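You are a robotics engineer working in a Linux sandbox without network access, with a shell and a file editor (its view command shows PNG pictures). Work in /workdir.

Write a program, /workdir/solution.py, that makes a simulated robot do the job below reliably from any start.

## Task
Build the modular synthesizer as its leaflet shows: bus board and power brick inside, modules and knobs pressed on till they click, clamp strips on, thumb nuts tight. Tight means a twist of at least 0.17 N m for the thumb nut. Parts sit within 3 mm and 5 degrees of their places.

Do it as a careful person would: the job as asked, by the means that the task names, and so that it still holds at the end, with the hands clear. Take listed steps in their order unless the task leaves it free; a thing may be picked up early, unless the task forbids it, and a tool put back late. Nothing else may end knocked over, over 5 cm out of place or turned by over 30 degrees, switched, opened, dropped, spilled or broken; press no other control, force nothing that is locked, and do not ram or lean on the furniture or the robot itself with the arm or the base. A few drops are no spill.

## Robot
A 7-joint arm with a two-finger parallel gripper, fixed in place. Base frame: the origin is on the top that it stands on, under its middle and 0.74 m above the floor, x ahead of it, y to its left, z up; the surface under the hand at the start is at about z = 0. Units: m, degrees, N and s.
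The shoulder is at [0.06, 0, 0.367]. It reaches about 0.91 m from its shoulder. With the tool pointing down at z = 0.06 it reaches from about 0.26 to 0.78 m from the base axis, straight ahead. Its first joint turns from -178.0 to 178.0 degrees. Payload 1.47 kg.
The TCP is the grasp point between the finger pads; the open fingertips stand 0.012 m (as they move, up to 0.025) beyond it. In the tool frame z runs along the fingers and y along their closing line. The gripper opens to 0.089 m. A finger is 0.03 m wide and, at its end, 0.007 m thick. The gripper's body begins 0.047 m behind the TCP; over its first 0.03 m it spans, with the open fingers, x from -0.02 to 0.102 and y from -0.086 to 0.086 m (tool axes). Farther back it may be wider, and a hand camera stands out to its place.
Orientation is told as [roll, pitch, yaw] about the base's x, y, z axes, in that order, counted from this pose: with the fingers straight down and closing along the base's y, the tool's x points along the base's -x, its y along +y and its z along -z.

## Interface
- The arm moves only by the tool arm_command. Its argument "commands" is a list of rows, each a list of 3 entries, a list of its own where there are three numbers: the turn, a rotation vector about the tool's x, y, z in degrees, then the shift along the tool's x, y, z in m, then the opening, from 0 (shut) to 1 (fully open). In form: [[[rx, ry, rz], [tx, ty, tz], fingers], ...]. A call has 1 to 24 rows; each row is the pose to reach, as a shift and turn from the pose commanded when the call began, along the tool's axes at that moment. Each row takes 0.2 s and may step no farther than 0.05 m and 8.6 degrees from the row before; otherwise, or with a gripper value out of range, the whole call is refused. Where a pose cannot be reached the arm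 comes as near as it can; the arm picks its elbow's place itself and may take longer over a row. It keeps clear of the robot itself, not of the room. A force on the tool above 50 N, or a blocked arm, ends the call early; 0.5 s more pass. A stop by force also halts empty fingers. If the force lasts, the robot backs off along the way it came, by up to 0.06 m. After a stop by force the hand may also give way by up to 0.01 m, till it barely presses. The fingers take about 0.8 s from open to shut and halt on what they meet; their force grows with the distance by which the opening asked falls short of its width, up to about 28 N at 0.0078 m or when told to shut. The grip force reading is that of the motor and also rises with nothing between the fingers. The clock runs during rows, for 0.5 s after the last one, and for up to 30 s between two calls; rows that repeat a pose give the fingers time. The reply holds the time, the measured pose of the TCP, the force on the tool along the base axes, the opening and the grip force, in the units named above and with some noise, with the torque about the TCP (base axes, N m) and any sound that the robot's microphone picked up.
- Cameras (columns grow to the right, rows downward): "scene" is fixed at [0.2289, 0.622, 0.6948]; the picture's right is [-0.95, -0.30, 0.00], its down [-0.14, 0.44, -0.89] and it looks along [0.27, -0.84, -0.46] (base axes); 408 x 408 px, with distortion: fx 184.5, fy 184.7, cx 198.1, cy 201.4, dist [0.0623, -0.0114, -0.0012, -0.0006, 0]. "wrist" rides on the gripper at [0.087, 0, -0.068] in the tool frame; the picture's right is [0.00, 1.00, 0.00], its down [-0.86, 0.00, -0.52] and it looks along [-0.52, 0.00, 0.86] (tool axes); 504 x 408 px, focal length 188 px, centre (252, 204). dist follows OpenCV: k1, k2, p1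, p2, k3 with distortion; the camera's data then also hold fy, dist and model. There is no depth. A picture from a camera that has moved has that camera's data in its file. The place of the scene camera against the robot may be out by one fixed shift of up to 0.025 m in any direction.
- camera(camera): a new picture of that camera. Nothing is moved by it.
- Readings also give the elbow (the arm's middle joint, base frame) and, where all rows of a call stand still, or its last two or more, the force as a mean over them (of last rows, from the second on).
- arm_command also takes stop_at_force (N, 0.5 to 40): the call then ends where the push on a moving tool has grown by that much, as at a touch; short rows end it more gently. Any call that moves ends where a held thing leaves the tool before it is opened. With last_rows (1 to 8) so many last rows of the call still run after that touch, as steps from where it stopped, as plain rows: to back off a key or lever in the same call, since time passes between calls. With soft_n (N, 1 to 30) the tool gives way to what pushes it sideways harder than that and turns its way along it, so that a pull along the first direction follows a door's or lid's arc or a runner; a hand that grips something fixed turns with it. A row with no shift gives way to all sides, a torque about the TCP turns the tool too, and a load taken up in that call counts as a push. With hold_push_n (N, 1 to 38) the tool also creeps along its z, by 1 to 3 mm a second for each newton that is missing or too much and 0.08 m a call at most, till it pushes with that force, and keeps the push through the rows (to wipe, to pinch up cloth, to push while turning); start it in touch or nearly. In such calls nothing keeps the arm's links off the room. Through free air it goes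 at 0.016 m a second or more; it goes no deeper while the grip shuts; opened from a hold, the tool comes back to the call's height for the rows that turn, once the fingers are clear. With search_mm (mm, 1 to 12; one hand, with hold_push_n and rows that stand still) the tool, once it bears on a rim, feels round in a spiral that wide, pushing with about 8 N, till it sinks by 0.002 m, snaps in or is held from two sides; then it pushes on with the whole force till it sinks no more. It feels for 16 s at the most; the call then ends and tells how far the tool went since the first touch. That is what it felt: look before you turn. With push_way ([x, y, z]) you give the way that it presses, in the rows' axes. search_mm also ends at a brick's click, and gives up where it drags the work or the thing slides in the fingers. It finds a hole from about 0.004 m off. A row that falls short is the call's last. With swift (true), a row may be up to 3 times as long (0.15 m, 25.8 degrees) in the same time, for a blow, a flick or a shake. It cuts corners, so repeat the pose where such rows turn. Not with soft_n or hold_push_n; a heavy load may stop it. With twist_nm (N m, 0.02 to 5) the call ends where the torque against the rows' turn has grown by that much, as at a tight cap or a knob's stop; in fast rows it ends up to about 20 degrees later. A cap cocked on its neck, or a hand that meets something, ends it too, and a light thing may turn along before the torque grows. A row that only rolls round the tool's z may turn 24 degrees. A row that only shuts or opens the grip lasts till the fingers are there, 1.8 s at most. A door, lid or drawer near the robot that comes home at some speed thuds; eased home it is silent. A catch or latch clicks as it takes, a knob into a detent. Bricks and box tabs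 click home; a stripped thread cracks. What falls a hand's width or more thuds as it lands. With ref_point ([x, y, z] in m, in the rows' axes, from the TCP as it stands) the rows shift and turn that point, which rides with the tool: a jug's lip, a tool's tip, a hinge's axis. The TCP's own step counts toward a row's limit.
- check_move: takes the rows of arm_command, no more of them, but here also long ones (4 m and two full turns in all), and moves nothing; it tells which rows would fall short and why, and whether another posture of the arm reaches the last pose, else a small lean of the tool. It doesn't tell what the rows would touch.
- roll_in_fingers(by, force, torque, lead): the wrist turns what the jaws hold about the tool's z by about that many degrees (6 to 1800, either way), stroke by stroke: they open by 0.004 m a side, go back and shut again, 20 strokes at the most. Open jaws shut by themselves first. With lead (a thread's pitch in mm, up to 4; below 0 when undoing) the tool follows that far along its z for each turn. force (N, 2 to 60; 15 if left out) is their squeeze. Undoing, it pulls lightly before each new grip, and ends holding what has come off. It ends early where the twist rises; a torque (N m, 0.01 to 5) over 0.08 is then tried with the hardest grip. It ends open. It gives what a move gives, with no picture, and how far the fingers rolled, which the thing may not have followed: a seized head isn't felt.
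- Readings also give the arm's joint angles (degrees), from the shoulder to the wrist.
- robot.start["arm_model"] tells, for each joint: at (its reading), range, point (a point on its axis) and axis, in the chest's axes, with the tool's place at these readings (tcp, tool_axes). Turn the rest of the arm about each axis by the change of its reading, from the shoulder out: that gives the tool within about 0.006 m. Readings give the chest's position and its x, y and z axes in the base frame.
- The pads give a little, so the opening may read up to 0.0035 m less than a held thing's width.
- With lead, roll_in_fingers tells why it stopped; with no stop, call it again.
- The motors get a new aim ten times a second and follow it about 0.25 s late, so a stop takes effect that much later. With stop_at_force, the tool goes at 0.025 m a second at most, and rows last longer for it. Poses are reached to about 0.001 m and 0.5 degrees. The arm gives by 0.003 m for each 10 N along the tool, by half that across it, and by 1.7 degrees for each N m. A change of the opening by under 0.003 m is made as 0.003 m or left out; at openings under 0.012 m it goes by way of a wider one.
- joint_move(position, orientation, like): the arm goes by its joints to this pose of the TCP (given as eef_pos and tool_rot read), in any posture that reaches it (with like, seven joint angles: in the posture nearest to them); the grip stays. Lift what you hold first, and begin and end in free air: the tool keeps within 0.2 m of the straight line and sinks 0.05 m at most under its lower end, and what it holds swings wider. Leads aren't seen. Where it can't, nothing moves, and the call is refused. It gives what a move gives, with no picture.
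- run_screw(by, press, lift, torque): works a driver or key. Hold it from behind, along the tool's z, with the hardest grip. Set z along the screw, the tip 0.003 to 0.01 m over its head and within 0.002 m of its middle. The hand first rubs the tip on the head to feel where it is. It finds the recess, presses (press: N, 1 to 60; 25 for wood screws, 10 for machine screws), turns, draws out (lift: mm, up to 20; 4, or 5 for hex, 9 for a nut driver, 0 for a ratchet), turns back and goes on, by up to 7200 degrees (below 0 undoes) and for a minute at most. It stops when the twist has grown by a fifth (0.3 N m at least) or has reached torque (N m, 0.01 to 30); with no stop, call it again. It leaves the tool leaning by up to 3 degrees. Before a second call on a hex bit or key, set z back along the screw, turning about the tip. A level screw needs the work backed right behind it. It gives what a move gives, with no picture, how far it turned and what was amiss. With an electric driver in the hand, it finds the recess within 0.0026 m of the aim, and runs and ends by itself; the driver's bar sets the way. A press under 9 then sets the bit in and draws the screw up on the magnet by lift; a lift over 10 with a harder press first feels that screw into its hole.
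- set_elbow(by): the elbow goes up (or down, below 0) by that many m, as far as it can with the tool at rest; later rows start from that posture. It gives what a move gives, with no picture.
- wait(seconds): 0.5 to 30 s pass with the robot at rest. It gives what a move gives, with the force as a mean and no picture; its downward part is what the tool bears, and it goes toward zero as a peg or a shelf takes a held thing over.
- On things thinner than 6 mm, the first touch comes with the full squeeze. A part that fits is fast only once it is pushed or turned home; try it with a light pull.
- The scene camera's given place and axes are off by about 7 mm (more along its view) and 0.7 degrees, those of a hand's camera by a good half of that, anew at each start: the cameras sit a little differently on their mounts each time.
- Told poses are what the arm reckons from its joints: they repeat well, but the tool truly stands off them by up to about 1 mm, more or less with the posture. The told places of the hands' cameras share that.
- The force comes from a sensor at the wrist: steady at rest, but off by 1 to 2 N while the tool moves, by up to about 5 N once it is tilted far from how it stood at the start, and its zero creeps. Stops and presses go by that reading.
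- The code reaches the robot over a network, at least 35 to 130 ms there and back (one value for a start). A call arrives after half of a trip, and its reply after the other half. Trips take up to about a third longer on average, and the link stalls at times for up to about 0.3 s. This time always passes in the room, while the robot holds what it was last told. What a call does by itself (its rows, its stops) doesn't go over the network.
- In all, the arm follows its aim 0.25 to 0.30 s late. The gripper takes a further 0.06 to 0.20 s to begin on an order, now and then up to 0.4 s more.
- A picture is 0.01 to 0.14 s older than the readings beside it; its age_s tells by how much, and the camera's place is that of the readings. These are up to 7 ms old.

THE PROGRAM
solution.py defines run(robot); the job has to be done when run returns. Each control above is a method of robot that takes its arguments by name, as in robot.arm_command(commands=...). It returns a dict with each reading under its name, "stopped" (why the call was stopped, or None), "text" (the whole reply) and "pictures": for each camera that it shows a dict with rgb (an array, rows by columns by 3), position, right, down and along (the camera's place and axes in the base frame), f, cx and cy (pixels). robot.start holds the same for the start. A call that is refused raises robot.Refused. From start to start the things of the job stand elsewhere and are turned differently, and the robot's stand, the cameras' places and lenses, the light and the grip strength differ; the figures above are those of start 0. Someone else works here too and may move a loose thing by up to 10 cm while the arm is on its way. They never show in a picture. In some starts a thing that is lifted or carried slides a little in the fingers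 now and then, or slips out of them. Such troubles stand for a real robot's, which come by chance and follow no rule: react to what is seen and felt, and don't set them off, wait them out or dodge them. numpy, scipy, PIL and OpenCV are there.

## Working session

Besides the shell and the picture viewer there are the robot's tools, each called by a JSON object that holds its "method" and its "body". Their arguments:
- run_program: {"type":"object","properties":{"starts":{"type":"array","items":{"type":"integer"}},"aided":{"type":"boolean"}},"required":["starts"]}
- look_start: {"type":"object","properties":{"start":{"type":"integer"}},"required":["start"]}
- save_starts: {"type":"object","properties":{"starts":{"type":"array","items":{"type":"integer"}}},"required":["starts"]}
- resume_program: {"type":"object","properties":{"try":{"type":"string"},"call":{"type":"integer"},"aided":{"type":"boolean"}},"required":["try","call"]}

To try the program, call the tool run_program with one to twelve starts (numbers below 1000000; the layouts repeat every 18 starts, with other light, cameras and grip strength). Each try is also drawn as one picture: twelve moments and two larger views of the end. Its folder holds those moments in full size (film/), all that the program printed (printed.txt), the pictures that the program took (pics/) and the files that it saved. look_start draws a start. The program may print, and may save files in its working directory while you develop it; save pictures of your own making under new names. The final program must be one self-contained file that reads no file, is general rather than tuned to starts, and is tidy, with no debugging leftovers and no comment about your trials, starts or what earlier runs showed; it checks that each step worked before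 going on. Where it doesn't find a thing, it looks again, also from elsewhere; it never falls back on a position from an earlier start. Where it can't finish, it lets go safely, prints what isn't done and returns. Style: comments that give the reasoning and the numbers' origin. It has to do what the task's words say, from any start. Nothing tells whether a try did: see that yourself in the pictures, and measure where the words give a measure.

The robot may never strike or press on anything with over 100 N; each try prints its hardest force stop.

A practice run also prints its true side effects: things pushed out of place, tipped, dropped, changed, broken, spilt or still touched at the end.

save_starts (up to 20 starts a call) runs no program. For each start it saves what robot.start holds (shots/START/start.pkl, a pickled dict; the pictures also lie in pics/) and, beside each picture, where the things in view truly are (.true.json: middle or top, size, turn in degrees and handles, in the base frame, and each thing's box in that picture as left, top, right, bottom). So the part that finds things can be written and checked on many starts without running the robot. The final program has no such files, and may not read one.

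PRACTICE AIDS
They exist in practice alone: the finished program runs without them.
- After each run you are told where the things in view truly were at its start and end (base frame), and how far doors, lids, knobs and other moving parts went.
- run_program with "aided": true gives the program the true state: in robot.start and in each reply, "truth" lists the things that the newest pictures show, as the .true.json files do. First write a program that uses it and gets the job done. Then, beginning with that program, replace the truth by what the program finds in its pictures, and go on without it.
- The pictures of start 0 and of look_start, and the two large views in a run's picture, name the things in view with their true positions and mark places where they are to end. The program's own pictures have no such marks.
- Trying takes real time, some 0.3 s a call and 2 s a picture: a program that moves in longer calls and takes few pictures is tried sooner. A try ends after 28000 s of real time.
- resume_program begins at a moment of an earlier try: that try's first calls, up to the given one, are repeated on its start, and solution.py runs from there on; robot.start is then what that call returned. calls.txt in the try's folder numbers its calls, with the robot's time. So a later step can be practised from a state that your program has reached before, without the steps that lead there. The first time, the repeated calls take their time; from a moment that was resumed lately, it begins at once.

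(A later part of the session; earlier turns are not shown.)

```bash
cd /workdir && cat dev/src/40_parts.py dev/src/45_scene.py
```

```text
# ----------------------------------------------------------------------------------------------
# The kit. Sizes were measured in the hand camera's pictures, heights of seats by touch.
# ----------------------------------------------------------------------------------------------

# A way to take a part: the lowest spot for the middle of the fingertips, the side that the
# camera is on (the jaws close across that), and the part's width there.
Hold = namedtuple("Hold", "spot heading width")

PITCH = 40.64                       # 8 units of the Eurorack grid: the width of a module's slot
STUD_X, STUD_Y = 122.0, 58.0
SHAFT_Y = 33.0


def case_shape():
    """The case; x runs along it, and y from the brick's bay toward the bus board's pins."""
    shape = Shape("case", 50, 360)
    shape.levels = (0.0,)
    shape.blocks.append(box(103, 56, (0, 9)))
    for side in (-1, 1):
        cheek = (side * 102.8, side * 139.6)
        shape.rectangle(cheek, 72.2, 50)
        shape.blocks += [box(cheek, 72.2, (0, 50)), box(103, (side * 56, side * 72.5), (0, 48)),
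                         box(103, (side * 65.2, side * 72.5), (0, 50))]
        for y, z, inward, key in ((56, 48, 1, BRIGHTER), (65.2, 50, 1, BRIGHTER), (72.5, 50, -1, ANY)):
            shape.edge((-100, side * y, z), (100, side * y, z), (0, side * inward, 0), key, spacing=6)
        shape.edge((side * 102.4, -52, 9.5), (side * 102.4, 52, 9.5), (-side, 0, 0), spacing=6)
        shape.ring(side * 61, 26, 12, 6.7, GOLDEN)
        shape.solids.append(box(3, 3, (9, 22)) + (side * 61, 26, 0))
        shape.solids += [box(1.5, (51, 56) * np.array(side), (9, 46)) + (k * PITCH / 2, 0, 0) for k in (-3, -1, 1, 3)]
        for y in (-STUD_Y, STUD_Y):
            shape.ring(side * STUD_X, y, 68, 2.3, count=8)
            shape.solids.append(box(3, 3, (50, 68)) + (side * STUD_X, y, 0))
    shape.rectangle(28.5, (-47.6, -4.6), 14, BRIGHTER)
    shape.rectangle(25.6, (-44.7, -7.5), 14, DARKER)
    shape.solids.append(box(28.5, (-47.6, -4.6), (9, 14)))
    shape.mark((-27, 27), range(-40, -10, 4), 14, (5, 0, 0))
    shape.paint("walnut", (-130, -112, 112, 130), (-40, -20, 0, 20, 40), 50)
    return shape


def tray_shape(x, y):
    shape = Shape("tray", 12, 180)
    shape.levels = (0.0,)
    shape.blocks.append(box(x, y, (0, 4)))
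    for side in (-1, 1):    # the corners are rounded, so the edges stop short of them
        shape.edge((side * x, 12 - y, 12), (side * x, y - 12, 12), (-side, 0, 0), DARKER, spacing=6)
        shape.edge((12 - x, side * y, 12), (x - 12, side * y, 12), (0, -side, 0), DARKER, spacing=6)
        shape.solids += [box((side * x, side * (x - 5)), y, (0, 12.5)), box(x, (side * y, side * (y - 5)), (0, 12.5))]
    return shape


def rest_shape():
    """The wooden plate on whose two ribs the strips and the bus board lie."""
    shape = Shape("strip rest", 5, 180)
    shape.levels = (0.0,)
    shape.rectangle(130, 68, 5.2, GOLDEN)
    shape.blocks += [box(130, 68, (0, 5))] + [box((x - 4, x + 4), 68, (5, 18)) for x in (-33, 33)]
    shape.paint("wood", range(-120, 121, 20), range(-60, 61, 10), 5.2)
    return shape


def bus_shape():
    shape = Shape("bus board", 2, 180)
    shape.levels = (18.0, 6.0)      # on its rest, or half off it
    shape.guesses = [turn(x=angle) for angle in (-40, -20, 20, 40)]
    shape.cuboid(92.3, 20, (0, 2), GREENER)
    for x in PITCH * np.arange(-2, 3):
        shape.cuboid((x - 5, x + 5), 11.3, (2, 12.5), BLACK_ON_GREEN)
        shape.rectangle((x - 2.1, x + 2.1), 10, 12.8, GOLD_ON_BLACK)
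    for x in (-61, 61):
        shape.ring(x, 0, 2, 3.4, count=8)
    shape.paint("green", (-71, -51, -27, -14, 14, 27, 51, 71), (-12, 0, 12), 2)
    shape.holds = [Hold((x, 0, 4.5), 90, 10) for x in (0, -PITCH, PITCH)]      # by a header
    return shape


def brick_shape():
    shape = Shape("power brick", 18, 180)
    shape.rectangle(24.4, 17.4, 18.2, BRIGHTER, spacing=3)
    for x, side in product(range(-18, 19, 6), (-1, 1)):      # its seven vents
        shape.edge((x + 0.9 * side, -12, 18.2), (x + 0.9 * side, 12, 18.2), (-side, 0, 0), DARKER, spacing=6)
    shape.solids.append(box(25, 18, (0, 18)))
    shape.paint("grey", (-21, 21), (-15, 0, 15), 18.2)
    shape.holds = [Hold((0, 0, 8.5), 90, 50), Hold((0, 0, 8.5), 0, 36)]        # above the bay's fence
    return shape


def module_shape(name, colour, shafts):
    """A module; its name is printed on the side that goes to the case's front, at y below zero."""
    shape = Shape(f"{name} module", 22, 360)
    shape.rectangle(20, 64.3, 22.2)
    shape.cuboid(4.7, 10.2, (22, 44), DARKER, 3)
    shape.blocks += [box(20, 64.3, (20, 22)), box(18, 50, (0, 20))]
    shape.solids += [box(3, (y - 3, y + 3), (22, 37)) for y in shafts]
    # The word at the back is under 13 mm long; the name is 22 mm long with one shaft, 32 with two.
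    letters = np.arange(7.5, 10.6 if len(shafts) == 1 else 15.1, 0.75)
    shape.mark(np.r_[-letters, letters], (-17.5, -16.5, -15.5), 22.2, (0, 4.5, 0))
    if len(shafts) == 1:    # four jacks take the second shaft's place
        shape.mark((-12, -9, -6, 6, 9, 12), (-28, -41), 23, (0, 6.5, 0))
    shape.paint(colour, (-14, 14), (-56, -48, 24, 34, 44, 56), 22.2)
    shape.holds = [Hold((0, 0, 27), heading, width) for heading, width in ((90, 10), (-90, 10), (0, 22), (180, 22))]
    return shape


def strip_shape():
    shape = Shape("clamp strip", 8, 180)
    shape.levels = (18.0, 2.0)
    shape.rectangle(134, 7.9, 8.1)
    for x in (-STUD_X, STUD_X):
        shape.ring(x, 0, 8.1, 3.9, DARKER)
    shape.blocks.append(box(134, 8, (0, 8)))
    shape.paint("grey", range(-110, 111, 20), (0,), 8.1)
    # Half a slot off its middle the fingers pass between two shafts, and the camera sees one hole.
    shape.holds = [Hold((PITCH / 2, 0, 2), 0, 16), Hold((PITCH / 2, 0, 2), 180, 16)]

    on_edge = Shape(shape.name, 16, 180)
    on_edge.cuboid(134, 4, (0, 16), ANY)
    on_edge.rectangle(134, 4, 16.1)
    on_edge.paint("grey", range(-110, 111, 20), (0,), 16.1)
    on_edge.holds = [Hold((0, 0, 5), 0, 8)]
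    shape.may_lie_as(on_edge, turn(x=45))       # from 27 degrees on it falls flat by itself
    return shape


def add_falls(shape, radius, depth):
    """A round part may lie on its side, with its top toward +x, or on its head. A quarter turn in
    the hand brings it one lie nearer to upright. On its side it is taken at the top's end, so that
    the fingers reach only a few mm below it once it stands."""
    side = shape.laid(turn(y=90), radius, 360)
    side.guesses = [turn(z=angle) for angle in range(45, 360, 45)]
    side.holds = [Hold((6, 0, 2.5), heading, 2 * radius) for heading in (180, 0)]
    shape.may_lie_as(side, turn(y=-80))
    head = shape.laid(turn(y=180), depth, 0)
    head.holds = [Hold((0, 0, 2.5), heading, 2 * radius) for heading in (180, 0)]
    shape.may_lie_as(head, turn(y=-87))


def nut_shape():
    """A knurled head, 10 mm high, on a narrow boss."""
    shape = Shape("thumb nut", 14, 0)
    shape.barrel(12.1, 4, 14.2, GOLDEN)
    shape.barrel(7, 0, 4, ANY)
    for z, face in ((14.2, UP), (0, -UP)):
        shape.ring(0, 0, z, 3, DARKER, face, count=14)
    shape.paint("brass", (-7, -4, 4, 7), (-6, 6), 10)
    shape.holds = [Hold((0, 0, 3.5), 0, 24)]
    add_falls(shape, 12, 10)
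    return shape


def knob_shape():
    shape = Shape("knob", 17, 0)
    shape.barrel(9.9, 0, 16.5, DARKER)
    shape.ring(0, 0, 17.3, 7.5, BRIGHTER, count=24)
    shape.ring(0, 0, 0, 3.2, ANY, -UP, count=8)
    shape.solids.append(box(7.5, 7.5, (16.5, 17)))
    shape.paint("black", (-3, 3), (-3, 3), 12)
    shape.holds = [Hold((0, 0, 4.5), 0, 20)]
    add_falls(shape, 10, 17)
    return shape


CASE, BUS, BRICK, STRIP, NUT, KNOB = case_shape(), bus_shape(), brick_shape(), strip_shape(), nut_shape(), knob_shape()
TRAYS = (tray_shape(120.5, 148.5), tray_shape(105.5, 93.5), rest_shape())
# The modules from left to right, as the leaflet shows them: name, colour and the shafts' places.
RACK = (("red", "red", (-SHAFT_Y, SHAFT_Y)), ("blue", "blue", (SHAFT_Y,)), ("yellow", "yellow", (-SHAFT_Y, SHAFT_Y)),
        ("green", "green", (SHAFT_Y,)), ("white", "grey", (SHAFT_Y,)))

# A part's place in the case; by how much it stands above that when only set down; how far it slides
# down its pins, fence, ribs, stud or shaft to get there; and what takes it home.
Seat = namedtuple("Seat", "shape place proud guided finish")

# The leaflet's steps. It has the knobs last, and they would leave the fingers no room at the strips.
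STEPS = (
    [Seat(BUS, (0, 26, 13), 0, 9, None), Seat(BRICK, (0, -26, 8), 0, 6, None)],
    [Seat(module_shape(*module), ((k - 2) * PITCH, 0, 28), 0.9, 17, "press") for k, module in enumerate(RACK)],
    [Seat(STRIP, (0, y, 50), 0, 18, None) for y in (STUD_Y, -STUD_Y)],
    [Seat(NUT, (x * STUD_X, y * STUD_Y, 58), 5.3, 4.7, "tighten") for x, y in ((-1, 1), (1, -1), (1, 1), (-1, -1))],
    [Seat(KNOB, ((k - 2) * PITCH, y, 52), 1.0, 12, "press") for k, module in enumerate(RACK) for y in module[2]],
)
SEATS = [seat for step in STEPS for seat in step]

# The table, and the robot's own stand and column.
FIXTURES = np.array([box(2000, 2000, (-50, 0)), box((-150, 132), 146, (0, 102)), box((-10, 130), 70, (0, 450))])
# The leaflets stand behind the mat; the hand keeps out of that part of the bench, told in the case's frame.
LEAFLETS = np.array([box(900, (335, 700), (0, 300))])


# ----------------------------------------------------------------------------------------------
# What is where, and the looking that keeps this up to date
# ----------------------------------------------------------------------------------------------

# Where loose things are looked for, in the case's frame: beside it and before it, then all round.
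NEAR_BY = ((-290, -50), (0, -220), (290, -50))
ALL_ROUND = NEAR_BY + ((-250, 150), (0, 150), (250, 150), (250, -220), (-250, -220), (0, 0))
SURE = 0.7      # a support that chance likenesses seldom reach


class Thing:
    """A shape at a pose, with the view that last showed it there and that view's support."""

    def __init__(self, shape, place, view=None, score=1.0):
        self.shape, self.pose, self.view, self.score = shape, place, view, score
        self.misses = 0     # how often the hand has gone for it in vain

    @property
    def centre(self):
        return apply(self.pose, self.shape.top * UP)


class Scene:
    def __init__(self, arm):
        self.arm = arm
        self.camera = Camera()
        self.mount = None       # the camera in the tool frame
        self.bench = None       # the case's pose as first seen
        self.case = None
        self.built = []         # the seats that are filled
        self.loose = []
        self.trays = {}
        self.overviews = []

    def seat_pose(self, seat, proud=0.0):
        return self.case.pose @ shift(*seat.place) @ shift(z=proud)

    def set_built(self, seats):
        self.built = seats
        self.case.shape = CASE.joined([(seat.shape, np.array(seat.place, float)) for seat in seats])

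    def room(self, T, blocks, loose=None):
        """The room between blocks at the pose T and everything known, or only some loose things."""
        near = [thing for thing in [self.case, *self.trays.values(), *(self.loose if loose is None else loose)]
                if norm((thing.pose - T)[:2, 3]) < 1.5 * thing.shape.radius + 200]
        return min([clearance(T, blocks, np.eye(4), FIXTURES), clearance(T, blocks, self.bench, LEAFLETS)]
                   + [clearance(T, blocks, thing.pose, thing.shape.bulk) for thing in near])

    def is_sunk(self, shape, T, doubt):
        """Whether a thing would reach into the table, a tray or the case even if it lay `doubt` higher."""
        walls = [(np.eye(4), FIXTURES), (self.case.pose, np.array(self.case.shape.blocks))]
        walls += [(tray.pose, tray.shape.bulk) for tray in self.trays.values()]
        return any(clearance(shift(z=doubt) @ T, shape.bulk, *wall) < -1.5 for wall in walls)

    def snap(self):
        arm = self.arm
        view = View(arm.robot.camera(camera="wrist")["pictures"]["wrist"], self.camera, arm.tool, arm.width)
        self.mount = inv(arm.tool) @ view.pose
        return view

    def look(self, target, distance, along=None, unlike=None):
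        """Takes a picture of the target from about this distance, if possible with the direction
        `along` across the picture, which is its wider way, and from another side than `unlike`."""
        arm, options = self.arm, []
        bearing = arm.kin.polar(shift(*target))[1]
        for offset, outward, farther in product(range(-165, 166, 15), range(-45, 46, 15), (1, 1.3)):
            T = turn(z=bearing) @ turn(y=-outward) @ hand(offset)
            # 18 degrees above the camera's axis the target is well clear of the fingers.
            sight = (T @ self.mount)[:3, :3] @ unit(np.array([0, -0.33, 1]))
            T[:3, 3] = target - farther * distance * sight - (T @ self.mount)[:3, 3]
            cost = (abs(outward) / 20 + 8 * (1 + sight[2]) + 5 * farther + abs(offset) / 100
                    + abs(arm.kin.roll(T) - arm.joints[6]) / 200)
            if along is not None:
                cost += 2 * abs(np.cos(np.radians(bearing + offset - along)))
            if unlike:
                cost += 20 * max(0, 0.35 - norm(sight - unit(target - unlike.pose[:3, 3])))
            options.append((cost, T))
        for _, T in sorted(options, key=lambda option: option[0]):
            if self.room(T, gripper_blocks(arm.opening)) > 20 and arm.kin.reaches(T):
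                arm.travel(T)
                return self.snap()
        raise Trouble("there is no place to look from")

    # -- the case

    def find_case(self):
        """Pans over the bench from 330 mm up, which is above the standing leaflets."""
        for bearing in (-40, -5, -75, 30, 65, -40):
            self.arm.swing(turn(z=bearing) @ shift(400, 0, 330) @ hand(0, 20))
            found = detect(self.snap(), CASE, apply(turn(z=bearing), (450, 0, 0)), 280, 3)
            if found and found[0][1] > 0.6:
                with suppress(Trouble):
                    self.bench = self.calibrate(grounded(found[0][0]))
                    self.case = Thing(CASE, self.bench)
                    return
                self.arm.travel(self.arm.overhead(self.arm.aim, 300))
        raise Trouble("the case is not to be seen")

    def calibrate(self, case):
        """The camera sits up to 10 mm off its told place. With the wrist turned five ways over
        the case, only the right correction lets all pictures show the case at one place."""
        arm = self.arm
        bearing = arm.kin.polar(case)[1]
        corners = np.array(list(product((-100, 100), (-70, 70), (50,))))
        views, seen = [], []
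        self.camera.error = np.eye(4)
        for out, z, offset, lean in ((0, 170, -110, 0), (-40, 140, -20, 20), (50, 120, 0, 0), (0, 170, 70, 0),
                                     (0, 120, 150, 0)):
            arm.travel(shift(*case[:2, 3], z) @ turn(z=bearing) @ shift(out) @ hand(offset, lean))
            view = self.snap()
            for T in sightings(view, CASE, case[:3, 3], 40, 0, 1):
                T = min((T, T @ turn(z=180)), key=lambda way: gap(way, case)[1])
                T = fit([view], CASE, T, (10, 10, 10, 1, 1, 3), 5)
                views.append(view)
                seen.append(apply(inv(view.pose) @ T, corners))
        if len(views) < 4:
            raise Trouble("the case is not where it was")

        def misses(x):
            told = [apply(inv(view.told @ nudge(x[6:])) @ case @ nudge(x[:6]), corners) for view in views]
            return np.r_[np.ravel(told) - np.ravel(seen), 10 * x[2:5]]      # the case stands on the table

        x = least_squares(misses, np.zeros(12), loss="soft_l1").x
        self.camera.error = nudge(x[6:])
        case = settle(views, CASE, case @ nudge(x[:6]))[0]
        for reach in (4, 2):
            case = fit(views, CASE, grounded(case), (9, 9, 0.05, 0.05, 0.05, 3), reach, camera=self.camera)
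        if support(views, CASE, case) < 0.6:
            raise Trouble("the pictures of the case do not agree")
        return case

    def track_case(self, view):
        """Measures the case in this view, so that it shares the arm's small errors at this posture.
        If it has been moved it is found again, and False is returned."""
        case = self.case
        T = fit([view], case.shape, grounded(case.pose), (5, 5, 1.5, 0.2, 0.2, 2), 4)
        if view.support(case.shape, T) > 0.5:
            case.pose = T
            return True
        for distance in (300, 380):
            view = self.look(case.centre, distance, yaw_of(case.pose))
            for T, _ in detect(view, case.shape, case.centre, distance - 150, 3)[:1]:
                case.pose = grounded(min((T, T @ turn(z=180)), key=lambda way: gap(way, case.pose)[1]))
                return False
        raise Trouble("the case is not to be seen")

    def sits(self, seat, view, proud=0.0):
        """Whether the part is seen in its seat, well within the task's 3 mm and 5 degrees: in this
        view, or else from one of two other sides."""
        shape = seat.shape
        for again in range(3):
            if again:
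                view = self.look(self.seat_pose(seat, shape.top)[:3, 3], max(150, 1.4 * shape.radius), unlike=view)
            hidden = [(self.seat_pose(seat, proud), shape.bulk)] * (seat not in self.built)
            if self.track_case(view.behind(hidden)):
                place = self.seat_pose(seat, proud)
                T = fit([view], shape, place, (3, 3, 0.7, 0.5, 0.5, 3 if shape.symmetry else 0.01), 3)
                distance, angle = gap(T, place)
                if view.support(shape, T) > SEEN and distance < 2.5 and angle < 3:
                    return True
        return False

    # -- the loose things

    def note(self, view, shape, centre, radius, levels=None):
        """Adds the things of this shape that the view shows. Of two in one place the likelier stays."""
        for T, score in detect(view, shape, centre, radius, 9 if not shape.symmetry else 3, levels):
            built = any(seat.shape is shape and gap(T, self.seat_pose(seat))[0] < 15 for seat in self.built)
            rivals = [thing for thing in self.loose if overlap(shape, T, thing.shape, thing.pose)]
            likelier = all(score + 0.1 * (rival.shape is shape) > rival.score for rival in rivals)
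            if likelier and not built and not self.is_sunk(shape, T, 12):
                self.loose = [thing for thing in self.loose if thing not in rivals] + [Thing(shape, T, view, score)]

    def survey(self, shapes, spots):
        """Looks over these spots till there is a sure sighting for every seat of these shapes."""
        def missing(shape):
            sure = [thing for thing in self.loose if thing.shape is shape and thing.score > SURE]
            return sum(seat.shape is shape and seat not in self.built for seat in SEATS) > len(sure)

        for x, y in spots:
            wanted = [shape for shape in shapes if missing(shape)]
            if not wanted:
                break
            centre = apply(self.bench, (x, y, 10))
            view = self.look(centre, 300, yaw_of(self.bench) + (90 if abs(x) > 280 else 0))
            self.overviews.append(view)
            for shape in TRAYS:
                for T, score in detect(view, shape, centre, 110, 1):
                    if score > SURE:
                        self.trays[shape] = Thing(shape, grounded(T), view, score)
            for shape in wanted:
                self.note(view, shape, centre, 180, None if x or y else (9.0, 50.0))
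        # Weak sightings are kept only where nothing better was found.
        self.loose = [thing for thing in self.loose if thing.score > SURE or missing(thing.shape)]

    def confirm(self, thing, view):
        """Whether this view and the one before show the thing at one place, which then is its pose."""
        if thing.view is None:
            return False
        # One picture tells the direction of a small thing far better than its distance.
        ray = thing.view.pose[:3, 3] - thing.centre
        best, most = None, 0.0
        for rise in (0, 8, -8, 16, -16, 26):
            T, score = settle([thing.view, view], thing.shape, shift(*rise * ray / ray[2]) @ thing.pose, 5)
            if score > most and not self.is_sunk(thing.shape, T, 3):
                best, most = T, score
            if most > SURE:
                break
        if most > SEEN:
            thing.pose, thing.view, thing.score = best, view, most
        return most > SEEN

    def locate(self, shape, near):
        """A loose thing of this shape that two pictures have just shown, the nearest of the likely."""
        surveys = 0
        for _ in range(12):
            known = [thing for thing in self.loose if thing.shape is shape]
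            if not known:
                if surveys == 2:
                    break
                surveys += 1
                self.survey([shape], ALL_ROUND)
                continue
            thing = min(known, key=lambda thing: (thing.misses, thing.score < SURE, norm(thing.centre - near)))
            thing.misses += 1
            along = yaw_of(thing.pose) + 90 * (np.abs(shape.bulk[..., 1]).max() == shape.radius)
            fresh = thing.view and norm(thing.view.pose[:3, 3] - thing.centre) < 250
            view = self.look(thing.centre, max(150, 1.4 * shape.radius), along if shape.radius > 30 else None,
                             thing.view if fresh else None)
            if self.confirm(thing, view):
                return thing
            self.loose.remove(thing)
            over_case = norm((self.case.pose - thing.pose)[:2, 3]) < 250
            self.note(view, shape, thing.centre, 140, shape.levels + (28.0, 50.0) * int(over_case))
        raise Trouble(f"no {shape.name} is to be found")

    def is_free(self, T, shape):
        """Whether nothing known lies near a thing at T, and a survey picture shows a bare top there."""
        margin = np.array([[-20, -20, 7], [20, 20, 0]])
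        if self.room(T, np.array([shape.bulk.min((0, 1)), shape.bulk.max((0, 1))])[None] + margin) < 1:
            return False
        for view in reversed(self.overviews):
            image, seen, _ = view.plan(T, shape.bulk[:, 1, :2].max(0) + 15, 3.0)
            if seen.all():
                fine, coarse = (cv2.GaussianBlur(image, (0, 0), sigma) for sigma in (1, 3))
                return (norm(fine - coarse) / (norm(coarse) + 25)).max() < 0.08
        return False
```

```bash
cd /workdir && cat dev/src/50_job.py
```

```text
# ----------------------------------------------------------------------------------------------
# The job
# ----------------------------------------------------------------------------------------------

STANDOFF = shift(z=-32)     # back along the tool from a grasp: the fingers are above any handle
LEANS = (0, 10, -10, 18, -18, 25, -25, 32, -32, 39, -39, 46, -46)
RELEASE = 5.0               # how much wider than a part the jaws open to let it go
THREAD_PITCH = 1.0          # of the M6 studs
TWIST = 0.24                # N m; the task asks for 0.17 at least
TRIES = 9

# A hold taken with a lean: the tool's pose in the part's frame, and the openings before and after.
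Grasp = namedtuple("Grasp", "tool opening width")


def grasp_of(hold, lean, play):
    """A leaning finger leads with one corner: that stays at the hold's depth, and it moves toward
    the middle of the handle as the lean grows."""
    slant = np.radians(lean)
    ahead = turn(z=hold.heading)[:3, 0] * np.cos(slant) * lean / 50
    tips = hold.spot + FINGER_HALF_WIDTH * (abs(np.sin(slant)) * UP + ahead)
    tool = shift(*tips) @ hand(hold.heading, lean) @ shift(z=-tip_reach(hold.width))
    return Grasp(tool, hold.width + play, hold.width)


class Builder:
    def __init__(self, robot):
        self.arm = Arm(robot)
        self.scene = Scene(self.arm)
        self.grasp = None       # the grasp on the arm's load

    # -- planning

    def best_of(self, places, tool, opening, least, others=None):
        """Of the places for a part, the one where the hand at `tool` on it has the most room and
        the easiest wrist; None if it has less room than `least` or no reach at each of them."""
        arm, options = self.arm, []
        for place in places:
            T = place @ tool
            room = self.scene.room(T, gripper_blocks(opening), others)
            if room > least and T[2, 2] < -np.cos(np.radians(52)):
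                options.append((abs(arm.kin.roll(T)) / 45 - min(room, 5), place))
        for _, place in sorted(options, key=lambda option: option[0]):
            if arm.kin.reaches(place @ tool) and arm.kin.reaches(place @ tool @ STANDOFF):
                return place
        return None

    def plans(self, thing, seat):
        """Ways to move the thing, best first: its pose as taken, the grasp, and the turn with
        which it goes into the seat. That is None where it has to be set down and taken anew."""
        shape, target = thing.shape, self.scene.seat_pose(seat)
        others = [other for other in self.scene.loose if other is not thing]
        makeshifts = []
        for (least, play), lean, hold in product(((1.5, 10), (0.3, 6)), LEANS, shape.holds):
            grasp = grasp_of(hold, lean, play)
            if shape.symmetry and clearance(grasp.tool, gripper_blocks(grasp.opening), np.eye(4), shape.bulk) < 0:
                continue
            origin = self.best_of([thing.pose @ spin for spin in shape.spins()], grasp.tool, grasp.opening, least, others)
            if origin is not None:
                place = self.best_of([target @ spin for spin in shape.spins()], grasp.tool, hold.width + RELEASE, least, others)
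                if place is None:
                    makeshifts.append((origin, grasp, None))
                else:
                    yield origin, grasp, inv(target) @ place
        yield from makeshifts

    # -- taking and carrying

    def take(self, thing, origin, grasp):
        arm, scene = self.arm, self.scene
        thing.pose = origin
        arm.opening = grasp.opening
        if not arm.travel(origin @ grasp.tool @ STANDOFF):
            raise Trouble(f"the hand did not get over the {thing.shape.name}")
        if not scene.confirm(thing, scene.snap()) or gap(thing.pose, origin)[0] > 8 or gap(thing.pose, origin)[1] > 12:
            raise Trouble(f"the {thing.shape.name} is not where it was")
        goal = thing.pose @ grasp.tool
        arm.through([goal @ STANDOFF, goal @ shift(z=-18), goal, goal], (48, 48, 3, 3), stop_at_force=4)
        if gap(arm.tool, goal)[0] > 2.5:
            arm.through([arm.aim @ STANDOFF])
            raise Trouble(f"the fingers did not get down to the {thing.shape.name}")
        if arm.stopped:     # closing lengthens the fingers by up to 2 mm
            arm.through([arm.aim @ shift(z=-2)])
        arm.grip(0)
        if abs(arm.width - grasp.width) > 2.5:
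            arm.grip(grasp.opening)
            arm.through([arm.aim @ STANDOFF])
            raise Trouble(f"the jaws did not close on the {thing.shape.name}")
        # The jaws centre and square the part; how it stands between them is what was seen.
        held = inv(grasp.tool)
        seen = inv(arm.tool) @ thing.pose @ grasp.tool
        scene.loose.remove(thing)
        self.grasp, arm.load = grasp, Thing(thing.shape, shift(seen[0, 3], 0, seen[2, 3]) @ held)
        arm.clicks = 0

    def is_fast(self):
        """Tries the load with a light pull: the arm gives by 3 mm at 10 N, and no part weighs 3 N."""
        arm = self.arm
        arm.through([shift(z=3) @ arm.aim] * 3)
        fast = arm.force[2] < -4.5
        arm.through([shift(z=-3) @ arm.aim])
        return fast

    def check_load(self):
        arm = self.arm
        if arm.width < self.grasp.width - 3:
            shape, below = arm.load.shape, at_height(levelled(arm.tool @ arm.load.pose), 0)
            arm.load = None
            self.scene.loose.append(Thing(shape, below))
            raise Trouble(f"the {shape.name} slipped out of the fingers")

    def measure_load(self, view):
        """Finds how the load now stands in the fingers: it can slide and swing between the pads."""
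        arm, load = self.arm, self.arm.load
        T = arm.tool @ load.pose
        pivot = inv(load.pose) @ shift(z=tip_reach(arm.width) - 5)
        options = [(fit([view], load.shape, T, (0.4, 0.2, 0.4, 0.2, 0.5, 0.3), 2, pivot), 0.06)]
        for sunk in (0, 4, 8):
            for swing, bonus in ((0.7, 0.03), (8, 0)):      # the less a fit assumes, the likelier it is
                options.append((fit([view], load.shape, shift(z=-sunk) @ T, (3, 0.3, 3, 0.3, swing, 0.5), 4, pivot), bonus))
        T = max(options, key=lambda option: view.support(load.shape, option[0]) + option[1])[0]
        load.pose = inv(arm.tool) @ T
        return view.behind([(T, load.shape.bulk)])

    def carry(self, destination):
        """Carries the load over the pose that `destination` gives, measuring both anew there."""
        arm, scene = self.arm, self.scene
        for _ in range(6):
            arrived = arm.travel(arm.overhead(destination() @ inv(arm.load.pose)))
            if not arrived:
                arm.send([arm.aim] * 4)
            self.check_load()
            view = self.measure_load(scene.snap())
            if arrived and scene.track_case(view):
                goal = destination() @ inv(arm.load.pose)
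                if gap(at_height(goal, arm.tool[2, 3]), arm.tool)[1] < 3:
                    return goal
        raise Trouble(f"the {arm.load.shape.name} could not be brought to its place")

    def let_go(self):
        """Opens and backs off. Gives the thing as it was left."""
        arm = self.arm
        thing = Thing(arm.load.shape, arm.tool @ arm.load.pose)
        arm.grip(self.grasp.width + RELEASE)
        arm.load = None
        self.scene.loose.append(thing)
        arm.through([arm.aim @ STANDOFF] * 2)
        return thing

    def put(self, seat, spin):
        """Sets the load into the seat. It is in if it comes to rest more than half way down its guides."""
        arm, scene = self.arm, self.scene
        for attempt in range(4):
            goal = self.carry(lambda: scene.seat_pose(seat, seat.proud) @ spin)
            highest = goal[2, 3] + seat.guided / 2
            touched = arm.lower(goal, seat.guided + 9, 6)
            if touched and attempt > 1 and arm.tool[2, 3] > highest:
                arm.send([arm.aim] * 4, hold_push_n=8, search_mm=4, push_way=(-UP @ arm.aim[:3, :3]).tolist())
            self.check_load()
            if touched and arm.tool[2, 3] < highest:
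                return self.let_go()
        raise Trouble(f"the {seat.shape.name} does not go into its seat")

    def park(self):
        """Sets the load down on a bare spot behind the case, where an upright hand can take it."""
        arm, scene, load = self.arm, self.scene, self.arm.load
        if not any(norm(view.pose[:2, 3] - apply(scene.case.pose, (0, 150, 0))[:2]) < 120 for view in scene.overviews):
            scene.overviews.append(scene.look(apply(scene.case.pose, (0, 170, 0)), 300, yaw_of(scene.case.pose)))
        for x, y in sorted(product(range(-200, 201, 40), range(140, 241, 25)), key=lambda spot: abs(spot[0]) + spot[1]):
            places = [at_height(scene.case.pose @ shift(x, y) @ turn(z=yaw), 0) for yaw in range(0, 360, 90)]
            place = self.best_of([T for T in places if scene.is_free(T, load.shape)], inv(load.pose), arm.width + RELEASE, 0)
            if place is not None and 280 < arm.kin.polar(place)[0] < 650:
                arm.lower(self.carry(lambda: place), 15, 4)
                self.check_load()
                return self.let_go()
        raise Trouble("there is no free spot")

    # -- taking a part home

    def upright_over(self, place, tool, opening):
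        place = self.best_of([levelled(place) @ turn(z=yaw) for yaw in range(0, 360, 15)], tool, opening, -np.inf)
        if place is None:
            raise Trouble("a pose is out of reach")
        return place @ tool

    def press(self, seat):
        """Pushes on the part's top with shut fingertips, harder and harder till it clicks; held by
        its sides it would slip first."""
        arm, scene = self.arm, self.scene
        if arm.clicks:      # it has gone home already
            return
        top = scene.seat_pose(seat, seat.proud + seat.shape.height)
        goal = self.upright_over(top, shift(z=tip_reach(0)) @ hand(0), 0)
        if gap(at_height(goal, arm.aim[2, 3]), arm.aim)[0] < 3 and tilt_of(arm.aim @ DOWN) < 1.5:
            goal = shift(*goal[:3, 3]) @ pose(levelled(arm.aim @ DOWN)[:3, :3]) @ DOWN
        else:
            arm.travel(shift(z=15) @ goal)
        arm.grip(0)
        if not arm.lower(goal, 5, 4) or arm.tool[2, 3] > goal[2, 3] + 3:
            arm.through([shift(z=25) @ arm.aim])
            raise Trouble(f"the {seat.shape.name} does not stand at the height of its seat")
        for force in (15, 23, 30, 38):
            if not arm.clicks:
                arm.send([arm.aim] * 7, hold_push_n=force)
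        for _ in range(3):      # each mm adds 3.3 N, and push fits take up to 45 N
            if not arm.clicks and not arm.stopped:
                arm.send([shift(z=-1) @ arm.aim] * 3)
        arm.through([shift(z=40) @ arm.aim])
        if not arm.clicks:
            raise Trouble(f"the {seat.shape.name} did not click")

    def tighten(self, seat):
        """Takes the nut with an upright hand on the stud's axis and rolls it down the thread."""
        arm, scene = self.arm, self.scene
        grasp = grasp_of(NUT.holds[0], 0, 8)
        goal = self.upright_over(scene.seat_pose(seat, seat.proud), grasp.tool, grasp.opening)
        arm.opening = grasp.opening
        arm.travel(goal @ STANDOFF)
        on_case = inv(scene.case.pose) @ goal
        if not scene.track_case(scene.snap()):
            raise Trouble("the case has moved")
        goal = scene.case.pose @ on_case
        if not arm.through([goal @ STANDOFF, goal, goal], stop_at_force=4):
            arm.through([arm.aim @ STANDOFF])
            raise Trouble("the fingers did not get down to the nut")
        # The nut has six turns to go, and a call makes about three.
        tight = any("torque" in str(arm.call("roll_in_fingers", by=1080, torque=TWIST, lead=THREAD_PITCH)["stopped"])
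                    for _ in range(4))
        arm.through([arm.aim @ STANDOFF] * 2)
        if not tight:
            raise Trouble("the nut does not come tight")
        if not scene.sits(seat, scene.snap()):
            raise Trouble("the nut is tight but not down on the strip")

    # -- the whole

    def bring(self, seat, choice):
        """Gets a part into the seat, by another plan for each choice. Gives the thing as it was
        left there, or None if it had to be taken in a way that does not suit the seat."""
        arm, scene = self.arm, self.scene
        place = scene.seat_pose(seat)
        thing = scene.locate(seat.shape, place[:3, 3])
        plans = list(islice(self.plans(thing, seat), choice + 1))
        if not plans:
            raise Trouble(f"there is no way to take the {seat.shape.name}")
        origin, grasp, spin = plans[-1]
        self.take(thing, origin, grasp)
        if seat.finish and gap(thing.pose, place)[0] < seat.proud + 3 and self.is_fast():
            arm.clicks += 1
            return self.let_go()
        if spin is None:
            return None
        thing = self.put(seat, spin)
        if not scene.sits(seat, scene.snap(), seat.proud):
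            raise Trouble(f"the {seat.shape.name} is not seen in its seat")
        return thing

    def install(self, seat):
        """Fills one seat. After any trouble it starts over from what the camera shows."""
        arm, scene = self.arm, self.scene
        for attempt in range(TRIES):
            try:
                if arm.load:
                    self.park()
                thing = self.bring(seat, attempt // 2)
                if thing is None:
                    continue
                scene.loose.remove(thing)
                try:
                    if seat.finish:
                        getattr(self, seat.finish)(seat)
                except Trouble:
                    scene.loose.append(thing)
                    raise
                scene.set_built(scene.built + [seat])
                return
            except Trouble as trouble:
                print(f"Once more: {trouble}.")
        raise Trouble(f"the {seat.shape.name} could not be fitted")

    def review(self, seats):
        """Looks the case over, and counts as loose again what is no longer in its seat."""
        scene = self.scene
        view = scene.look(scene.case.centre, 190, yaw_of(scene.case.pose))
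        for seat in seats:
            if seat in scene.built and not scene.sits(seat, view):
                scene.set_built([other for other in scene.built if other is not seat])
                scene.loose.append(Thing(seat.shape, scene.seat_pose(seat)))

    def build(self):
        scene = self.scene
        scene.find_case()
        scene.survey(list(dict.fromkeys(seat.shape for seat in SEATS)), NEAR_BY)
        for step in STEPS:
            for _ in range(3):
                for seat in step:
                    if seat not in scene.built:
                        self.install(seat)
                self.review(step)
                if all(seat in scene.built for seat in step):
                    break
            else:
                raise Trouble("a part does not stay in its seat")

    def retire(self):
        """Sets down what is still held and takes the hand clear."""
        arm = self.arm
        if arm.load:
            with suppress(Trouble):
                self.park()
        if arm.load:
            arm.lower(shift(z=-lowest(arm.aim @ arm.load.pose, arm.load.shape.bulk)) @ arm.aim, TRAVEL_HEIGHT, 4)
            self.let_go()
        arm.through([arm.overhead(arm.aim, 2 * TRAVEL_HEIGHT)])


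def run(robot):
    builder = Builder(robot)
    for action in (builder.build, builder.retire):
        try:
            action()
        except Trouble as trouble:
            print(f"Stopped: {trouble}.")
    left = [seat.shape.name for seat in SEATS if seat not in builder.scene.built]
    print("Not fitted: " + ", ".join(left) if left else "The synthesizer is built.")
```

```bash
cd /workdir && cat dev/hooks.py dev/build.sh dev/vt.py dev/sub.py dev/tr.sh dev/lg.sh; cat /tmp/r.py; cat /tmp/p.py; ls; ls runs 2>/dev/null | tail -15
```

```text
# ---- development hooks (not part of the final program)
import pickle as _pk, time as _tm, functools as _ft, traceback as _tb, builtins as _bi, os as _os
np.set_printoptions(precision=2, suppress=True, linewidth=200)
_LOG=open('log.txt','a',buffering=1); _T0=_tm.time(); _S=dict(n=0,t=0,calls=0,scene=None)
def log(*a): _bi.print(f"{_S['t']:6.1f}",*a,file=_LOG)
def print(*a): log('!!',*a); a[0].startswith('Once') or _bi.print(*a)
_STD=('time_s','eef_pos','tool_rot','ft_force','moment','width','finger_force','joint angles','elbow','joints allow','chest','mean force')
def _p(T): return f"[{T[0,3]:.1f} {T[1,3]:.1f} {T[2,3]:.1f} y{yaw_of(T):.1f}"+(f" T{min(tilt_of(T),180-tilt_of(T)):.1f}" if 0.3<tilt_of(T)<179.7 else '')+"]"
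def _c(T):
    sc=_S['scene']; return _p(inv(sc.case.pose)@T if sc and sc.case else T)
_call=Arm.call
def _call2(self,control,**k):
    try: r=_call(self,control,**k)
    except Trouble as t: log('REFUSED',str(t)[:200]); raise
    _S['tr']=r.get('truth'); _S['t']=r['time_s']; _S['calls']+=1
    ex=[l[:400 if control!='arm_command' else 160].replace('the force on the tool changed by as much as was asked','TOUCH').split('; the comm')[0] for l in r['text'].split('\n') if not l.startswith(_STD)]
    log(f"   #{_S['calls']} {control[:4]}{len(k.get('commands',''))}",*[f'{a[:6]}={v}' for a,v in k.items() if a in('hold_push_n','search_mm')],_c(self.tool),'F',r['ft_force'],'w',round(self.width,1),self.joints.round().astype(int),' | '.join(ex)); return r
Arm.call=_call2
_snap=Scene.snap
def _snap2(self):
    _S['scene']=self; arm=self.arm; cam=arm.robot.camera; got={}
    class R:
        def camera(s,**k): got['r']=cam(**k); return got['r']
    real=arm.robot; arm.robot=R()
    try: v=_snap(self)
    finally: arm.robot=real
    _S['n']+=1; _S['calls']+=1; v.n=_S['n']; d=got['r']; p=dict(d['pictures']['wrist']); p['rgb']=cv2.imencode('.png',p['rgb'])[1]
    tag=_tb.extract_stack()[-2].name; tag=tag if tag!='look' else [f.name for f in _tb.extract_stack()[:-2] if f.name!='w'][-1]
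    _pk.dump(dict(pic=p,tool=arm.tool,width=arm.width,tag=tag,truth=d.get('truth'),error=self.camera.error,case=self.case and self.case.pose,
        built=[SEATS.index(s) for s in self.built],loose=[(t.shape.name,t.pose) for t in self.loose],load=arm.load and (arm.load.shape.name,arm.load.pose)),open(f"v{v.n:03d}_{tag}.pkl",'wb'))
    tr=d.get('truth') or []; tr=tr['things'] if isinstance(tr,dict) else tr
    odd=[f"{t['name']} tilt {t['tilt']} "+_c(shift(*np.array(t['centre'])*1000)@turn(z=t['yaw'])) for t in tr if t.get('tilt',0)>8 and 'centre' in t and t['name'].split()[-1] in('module','nut','knob','strip','brick','board') and (self.built or t['tilt']>50)]
    log(f"   #{_S['calls']} v{v.n} {tag}",*odd); return v
Scene.snap=_snap2
def _hook(cls,name,after):
    f=getattr(cls,name)
    def w(self,*a,**k):
        pre=after(self,None,*a) if after.__name__=='both' else None
        r=f(self,*a,**k); after(self,(r,pre),*a); return r
    setattr(cls,name,w)
_hook(Scene,'calibrate',lambda s,r,c: log('calibrated',s.camera.error[:3,3],turn_of(s.camera.error),_p(r[0])))
_hook(Scene,'survey',lambda s,r,*a: log('survey',*[f"{t.shape.name[:3]}{t.score:.2f}{_c(t.pose)}" for t in s.loose+list(s.trays.values())]))
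_hook(Scene,'note',lambda s,r,v,shape,c,rad,*a: rad<180 and log('note',*[f"{t.shape.name[:3]}{t.score:.2f}{_c(t.pose)}" for t in s.loose if t.view is v]))
def both(s,r,t,v):
    if r is None: return t.pose,t.view
    log('confirm',t.shape.name,r[0],[round(float(x.support(t.shape,t.pose)),2) for x in (r[1][1],v) if x],_c(t.pose),'moved',np.round(gap(t.pose,r[1][0]),1))
_hook(Scene,'confirm',both)
def both(s,r,v):
    if r is None: return s.case.pose
    log('case',r[0],round(float(v.support(s.case.shape,s.case.pose)),2),_p(s.case.pose))
_hook(Scene,'track_case',both)
def _sits(s,r,seat,v,proud=0):
    P=s.seat_pose(seat,proud); T=fit([v],seat.shape,P,(3,3,.7,.5,.5,3 if seat.shape.symmetry else .01),3); log('sits' if seat not in s.built else 'review',seat.shape.name,r[0],round(float(v.support(seat.shape,T)),2),_p(inv(P)@T))
_hook(Scene,'sits',_sits)
def both(s,r,v):
    L=s.arm.load
    if r is None: return L.pose
    D=L.pose@inv(r[1]); tip=np.array([0,0,20.]); log('load',L.shape.name,[round(float(v.support(L.shape,s.arm.tool@P)),2) for P in (r[1],L.pose)],apply(D,tip)-tip,turn_of(D))
_hook(Builder,'measure_load',both)
def both(s,r,goal,*a):
    if r: log('lowered',r[0],'off',s.tool[:3,3]-goal[:3,3])
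_hook(Arm,'lower',both)
def both(s,r,t,origin,g):
    if r is None: log('take',t.shape.name,'tool on part',_p(g.tool),'open',g.opening,'tool',_p(origin@g.tool))
_hook(Builder,'take',both)
def both(s,r,seat):
    log('=== done' if r else '=== install',seat.shape.name,np.round(seat.place),'real',round(_tm.time()-_T0),'cpu',round(_tm.process_time()))
_hook(Builder,'install',both)
_run=run
def run(robot):
    try: _run(robot)
    except BaseException: log(_tb.format_exc()); raise
#!/bin/bash
# build.sh [dev|final] [extra file]
cd /workdir; cat dev/src/*.py > solution.py; [ "$1" != final ] && cat dev/hooks.py $2 >> solution.py; python3 -m py_compile solution.py && wc -l solution.py
import glob,pickle,time,json,sys
for _f in sorted(glob.glob('/workdir/dev/src/[0-9]*.py')): exec(compile(open(_f).read(),_f,'exec'))
np.set_printoptions(precision=2, suppress=True, linewidth=200)
def loadv(f,cam):
    d=pickle.load(open(f,'rb')); p=dict(d['pic']); p['rgb']=cv2.imdecode(p['rgb'],1)
    v=View(p,cam,d['tool'],d['width']); v.tag=d['tag']; v.truth=d.get('truth'); v.file=f; v.extra=d; return v
def loadrun(run,cam=None):
    cam=cam or Camera(); return [loadv(f,cam) for f in sorted(glob.glob(run+'/v[0-9]*.pkl'))],cam
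def truth(start):
    tr={}
    for t in json.load(open(f'/workdir/shots/{start%18}/pics/000_scene.true.json'))['things']:
        tr.setdefault(t['name'].split()[0],[]).append(shift(*np.array(t['centre'])*1000)@turn(z=t['yaw'])@shift(z=-t['size'][2]*500))
    return tr
def draw(v,items,sc=3,crop=None,gam=1.4):
    im=cv2.resize((255*(v.image/255)**(1/gam)).astype(np.uint8),None,fx=sc,fy=sc,interpolation=cv2.INTER_CUBIC)
    for shape,T in items:
        P,n,f,c=v.edges(shape,T,2.0); u=v.project(P,T)
        for a,b,k in zip(u,f,c):
            good=k>0.5 and norm(a-b)<1
            cv2.circle(im,tuple(np.round(((a+0.5)*sc-0.5)*8).astype(int)),8,(0,255,255) if good else (255,0,255),-1,cv2.LINE_AA,3)
    if crop:
        c=(v.project(np.array([0,0,items[0][0].top/2]),items[0][1])*sc).astype(int); im=cv2.getRectSubPix(im,crop,tuple(map(float,c)))
    return im
def sheet(ims,cols,out='/workdir/v/a.png'):
    w=max(i.shape[1] for i in ims); h=max(i.shape[0] for i in ims); M=np.zeros((h*((len(ims)+cols-1)//cols),w*cols,3),np.uint8)
    for k,i in enumerate(ims): M[h*(k//cols):h*(k//cols)+i.shape[0],w*(k%cols):w*(k%cols)+i.shape[1]]=i
    cv2.imwrite(out,M[:,:,::-1])
def geofit(make,g,obs,names,prior=1.5,iters=4):
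    """fit geometry numbers g[names] of make(g) on obs=[(views,T,slack,cam)], alternating with poses"""
    g=dict(g); g0=dict(g)
    for it in range(iters):
        S=make(g); A=[];B=[]; Sd=[make({**g,n:g[n]+0.002}) for n in names]; H=np.eye(len(names))/prior**2; r=-np.array([g[n]-g0[n] for n in names])/prior**2
        for k,(views,T,slack,cam) in enumerate(obs):
            T=fit(views,S,T,slack,2.5,camera=cam); obs[k]=(views,T,slack,cam); Js=[];ms=[];ws=[]
            for v in views:
                P,n,f,c=v.edges(S,T,2.0); u=v.project(P,T); m=((f-u)*n).sum(1); eye=apply(inv(T),v.pose[:3,3])
                cols=[]
                for D in Sd:
                    Q=D.seen_from(eye)[:,0]; d=norm(P[:,None]-Q[None]); Q=Q[d.argmin(1)]; Q=np.where(d.min(1)[:,None]<0.02,Q,P)
                    cols.append(((v.project(Q,T)-u)*n).sum(1)/0.002)
                for p in np.eye(6)*.01: cols.append(((v.project(P,T@nudge(p))-u)*n).sum(1)/.01)
                Js.append(np.stack(cols,1)); ms.append(m); ws.append(c/(1+(m/0.5)**2)/0.25)
            J,m,w=map(np.concatenate,(Js,ms,ws)); N=len(names); F=J.T*w@J; b=J.T@(w*m); F[N:,N:]+=np.diag(np.array(slack,float)**-2)
            K=F[:N,N:]@np.linalg.inv(F[N:,N:]); H+=F[:N,:N]-K@F[N:,:N]; r+=b[:N]-K@b[N:]
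        st=np.linalg.solve(H,r)
        for n,s in zip(names,st): g[n]=round(float(g[n]+s),2)
    return g
def sub(p,*pairs):
    p=p if '/' in p else __import__('glob').glob(f'/workdir/dev/src/{p}*')[0]
    s=open(p).read()
    for a,b in zip(pairs[::2],pairs[1::2]):
        assert s.count(a)==1,(p,a,s.count(a)); s=s.replace(a,b)
    open(p,'w').write(s)
#!/bin/bash
# tr.sh run-prefix : trouble overview
for d in runs/$1*; do echo "## $d $(grep '=== done' $d/log.txt | tail -1 | cut -c1-70)"; grep -a '!!\|REFUSED\|left the tool\|Traceback\|Error\|heard: [^s]\|force above\|blocked\|out of reach' $d/log.txt | sed 's/ F \[.*\] stopped/ stopped/; s/ F \[.*\] heard/ heard/; s/ F \[.*\] out of/ out of/; s/Once more: //; s/  */ /g' | cut -c1-120 | awk '{k=$0; sub(/^ *[0-9.]+ /,"",k); if(k==p){n++} else {if(n)print "     x"n+1; print; n=0}; p=k} END{if(n)print "     x"n+1}' | head -${2:-14}; done
#!/bin/bash
# lg.sh run t0 t1 [width]
awk -v a=$2 -v b=$3 '$1+0>=a && $1+0<=b' runs/$1/log.txt | sed 's/  */ /g; s/\[ /[/g; s/out of reach, approached as far as the arm can/OOR/; s/thumb nut/nut/g' | cut -c1-${4:-200}
exec(open('/workdir/dev/vt.py').read())
def things(v):
    t=v.truth or []; return t['things'] if isinstance(t,dict) else t
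ims=[]; obs=[]
for run in sorted(glob.glob('runs/010_*')):
    cam=Camera(); v=loadv(sorted(glob.glob(run+'/v*survey.pkl'))[1],cam); cam.error=v.extra['error']
    t=[t for t in things(v) if t['name']=='strip rest'][0]; T0=shift(*np.array(t['centre'][:2])*1000)@turn(z=t['yaw'])
    f=detect(v,TRAYS[2],apply(v.extra['case'],(0,-220,10)),110,1)
    print(run[-2:],[(round(float(s),2),(inv(T0)@T)[:3,3].round(1)) for T,s in f])
    if len(ims)<3: ims.append(draw(v,[(TRAYS[2],T0)],3,(640,480)))
    for g in sorted(glob.glob(run+'/v*'))[7:70]:
        w=loadv(g,cam)
        if w.extra['built'] and len(w.extra['built'])>=9 and w.shows(TRAYS[2].samples[:,0],T0).mean()>0.6: obs.append(([w],T0,(1,1,.5,.01,.01,1),None))
def make(g):
    s=Shape('r',5,180); s.rectangle(g['x'],g['y'],g['z'],GOLDEN)
    for k in(-1,1): s.rectangle((k*g['a'],k*g['b']),g['c'],18)
    return s
print(len(obs),geofit(make,dict(x=130,y=68,z=5,a=29,b=37,c=68),obs[:40],list('xyzabc'),3))
sheet(ims,3)
exec(open('/workdir/dev/vt.py').read())
vs,cam=loadrun('runs/008_start0'); mount=inv(vs[3].extra['tool'])@vs[3].pose
for run in sorted(glob.glob('runs/00[78]_start*')):
    v=loadv(sorted(glob.glob(run+'/v0*'))[0],Camera()); print(run,v.tag,[round(float(s),2) for T,s in detect(v,CASE,apply(turn(z=-40),(450,0,0)),280,3)])
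for s in (0,2,4,8,10,12):
    d=pickle.load(open(f'shots/{s}/start.pkl','rb')); B=Builder(type('R',(),dict(start=d))); sc=B.scene; tr=truth(s); C=tr['synthesizer'][0]; sc.case=Thing(CASE,C); sc.bench=C; sc.mount=mount
    got=[]; B.arm.travel=lambda T: got.append(T); sc.snap=lambda: None
    key={'bus board':'bus','power brick':'power','clamp strip':'clamp'}
    for S in dict.fromkeys(x.shape for x in SEATS):
        if S.symmetry: sc.loose+=[Thing(S,T) for T in tr.get(key.get(S.name,S.name.split()[0]),[])]
    N=min(tr['thumb'],key=lambda T:norm((T-C)[:2,3])); N=shift(*N[:3,3])@turn(z=yaw_of(N))
    sc.loose+=[Thing(NUT,N@shift(50*k)) for k in range(4)]+[Thing(KNOB,N@shift(50*k,-55)) for k in range(3)]+[Thing(KNOB,N@shift(50*k,-110)) for k in range(4)]
    sc.trays={0:Thing(TRAYS[1],at_height(N@shift(75,-55),0)),1:Thing(TRAYS[0],at_height(tr['red'][0]@shift(-2,72),0))}
    o=[]; t0=time.time()
    for x,y in ALL_ROUND:
        try: sc.look(apply(C,(x,y,10)),300,yaw_of(C)+(90 if abs(x)>280 else 0)); o.append(f"T{180-tilt_of(got[-1]):.0f}z{got[-1][2,3]:.0f}")
        except Trouble: o.append('NOLOOK')
    for seat in SEATS:
        L=[t for t in sc.loose if t.shape is seat.shape]
        if L:
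            t=min(L,key=lambda t:norm(t.centre-sc.seat_pose(seat)[:3,3]))
            try: sc.look(t.centre,max(150,1.4*t.shape.radius)); lk=f"L{180-tilt_of(got[-1]):.0f}"
            except Trouble: lk='NOLOOK'
            p=next(B.plans(t,seat),None); sc.loose.remove(t)
            if p is None: o.append(seat.shape.name[:3]+':NONE')
            else:
                o.append(f"{seat.shape.name[:3]}:{lk}/{180-tilt_of(p[1].tool):.0f}/w{p[1].width}+{p[1].opening-p[1].width}/j{B.arm.kin.roll(p[0]@p[1].tool):.0f}"+(':PARK' if p[2] is None else f">{B.arm.kin.roll(sc.seat_pose(seat)@p[2]@p[1].tool):.0f}"))
        sc.set_built(sc.built+[seat])
    print(s,round(time.time()-t0),' '.join(o))
__pycache__
dev
pics
runs
shots
solution.py
start0
v
008_start0
008_start14
008_start4
008_start8
009_start8
010_start18
010_start19
010_start20
010_start21
010_start22
010_start23
010_start26
010_start28
010_start30
010_start32
```

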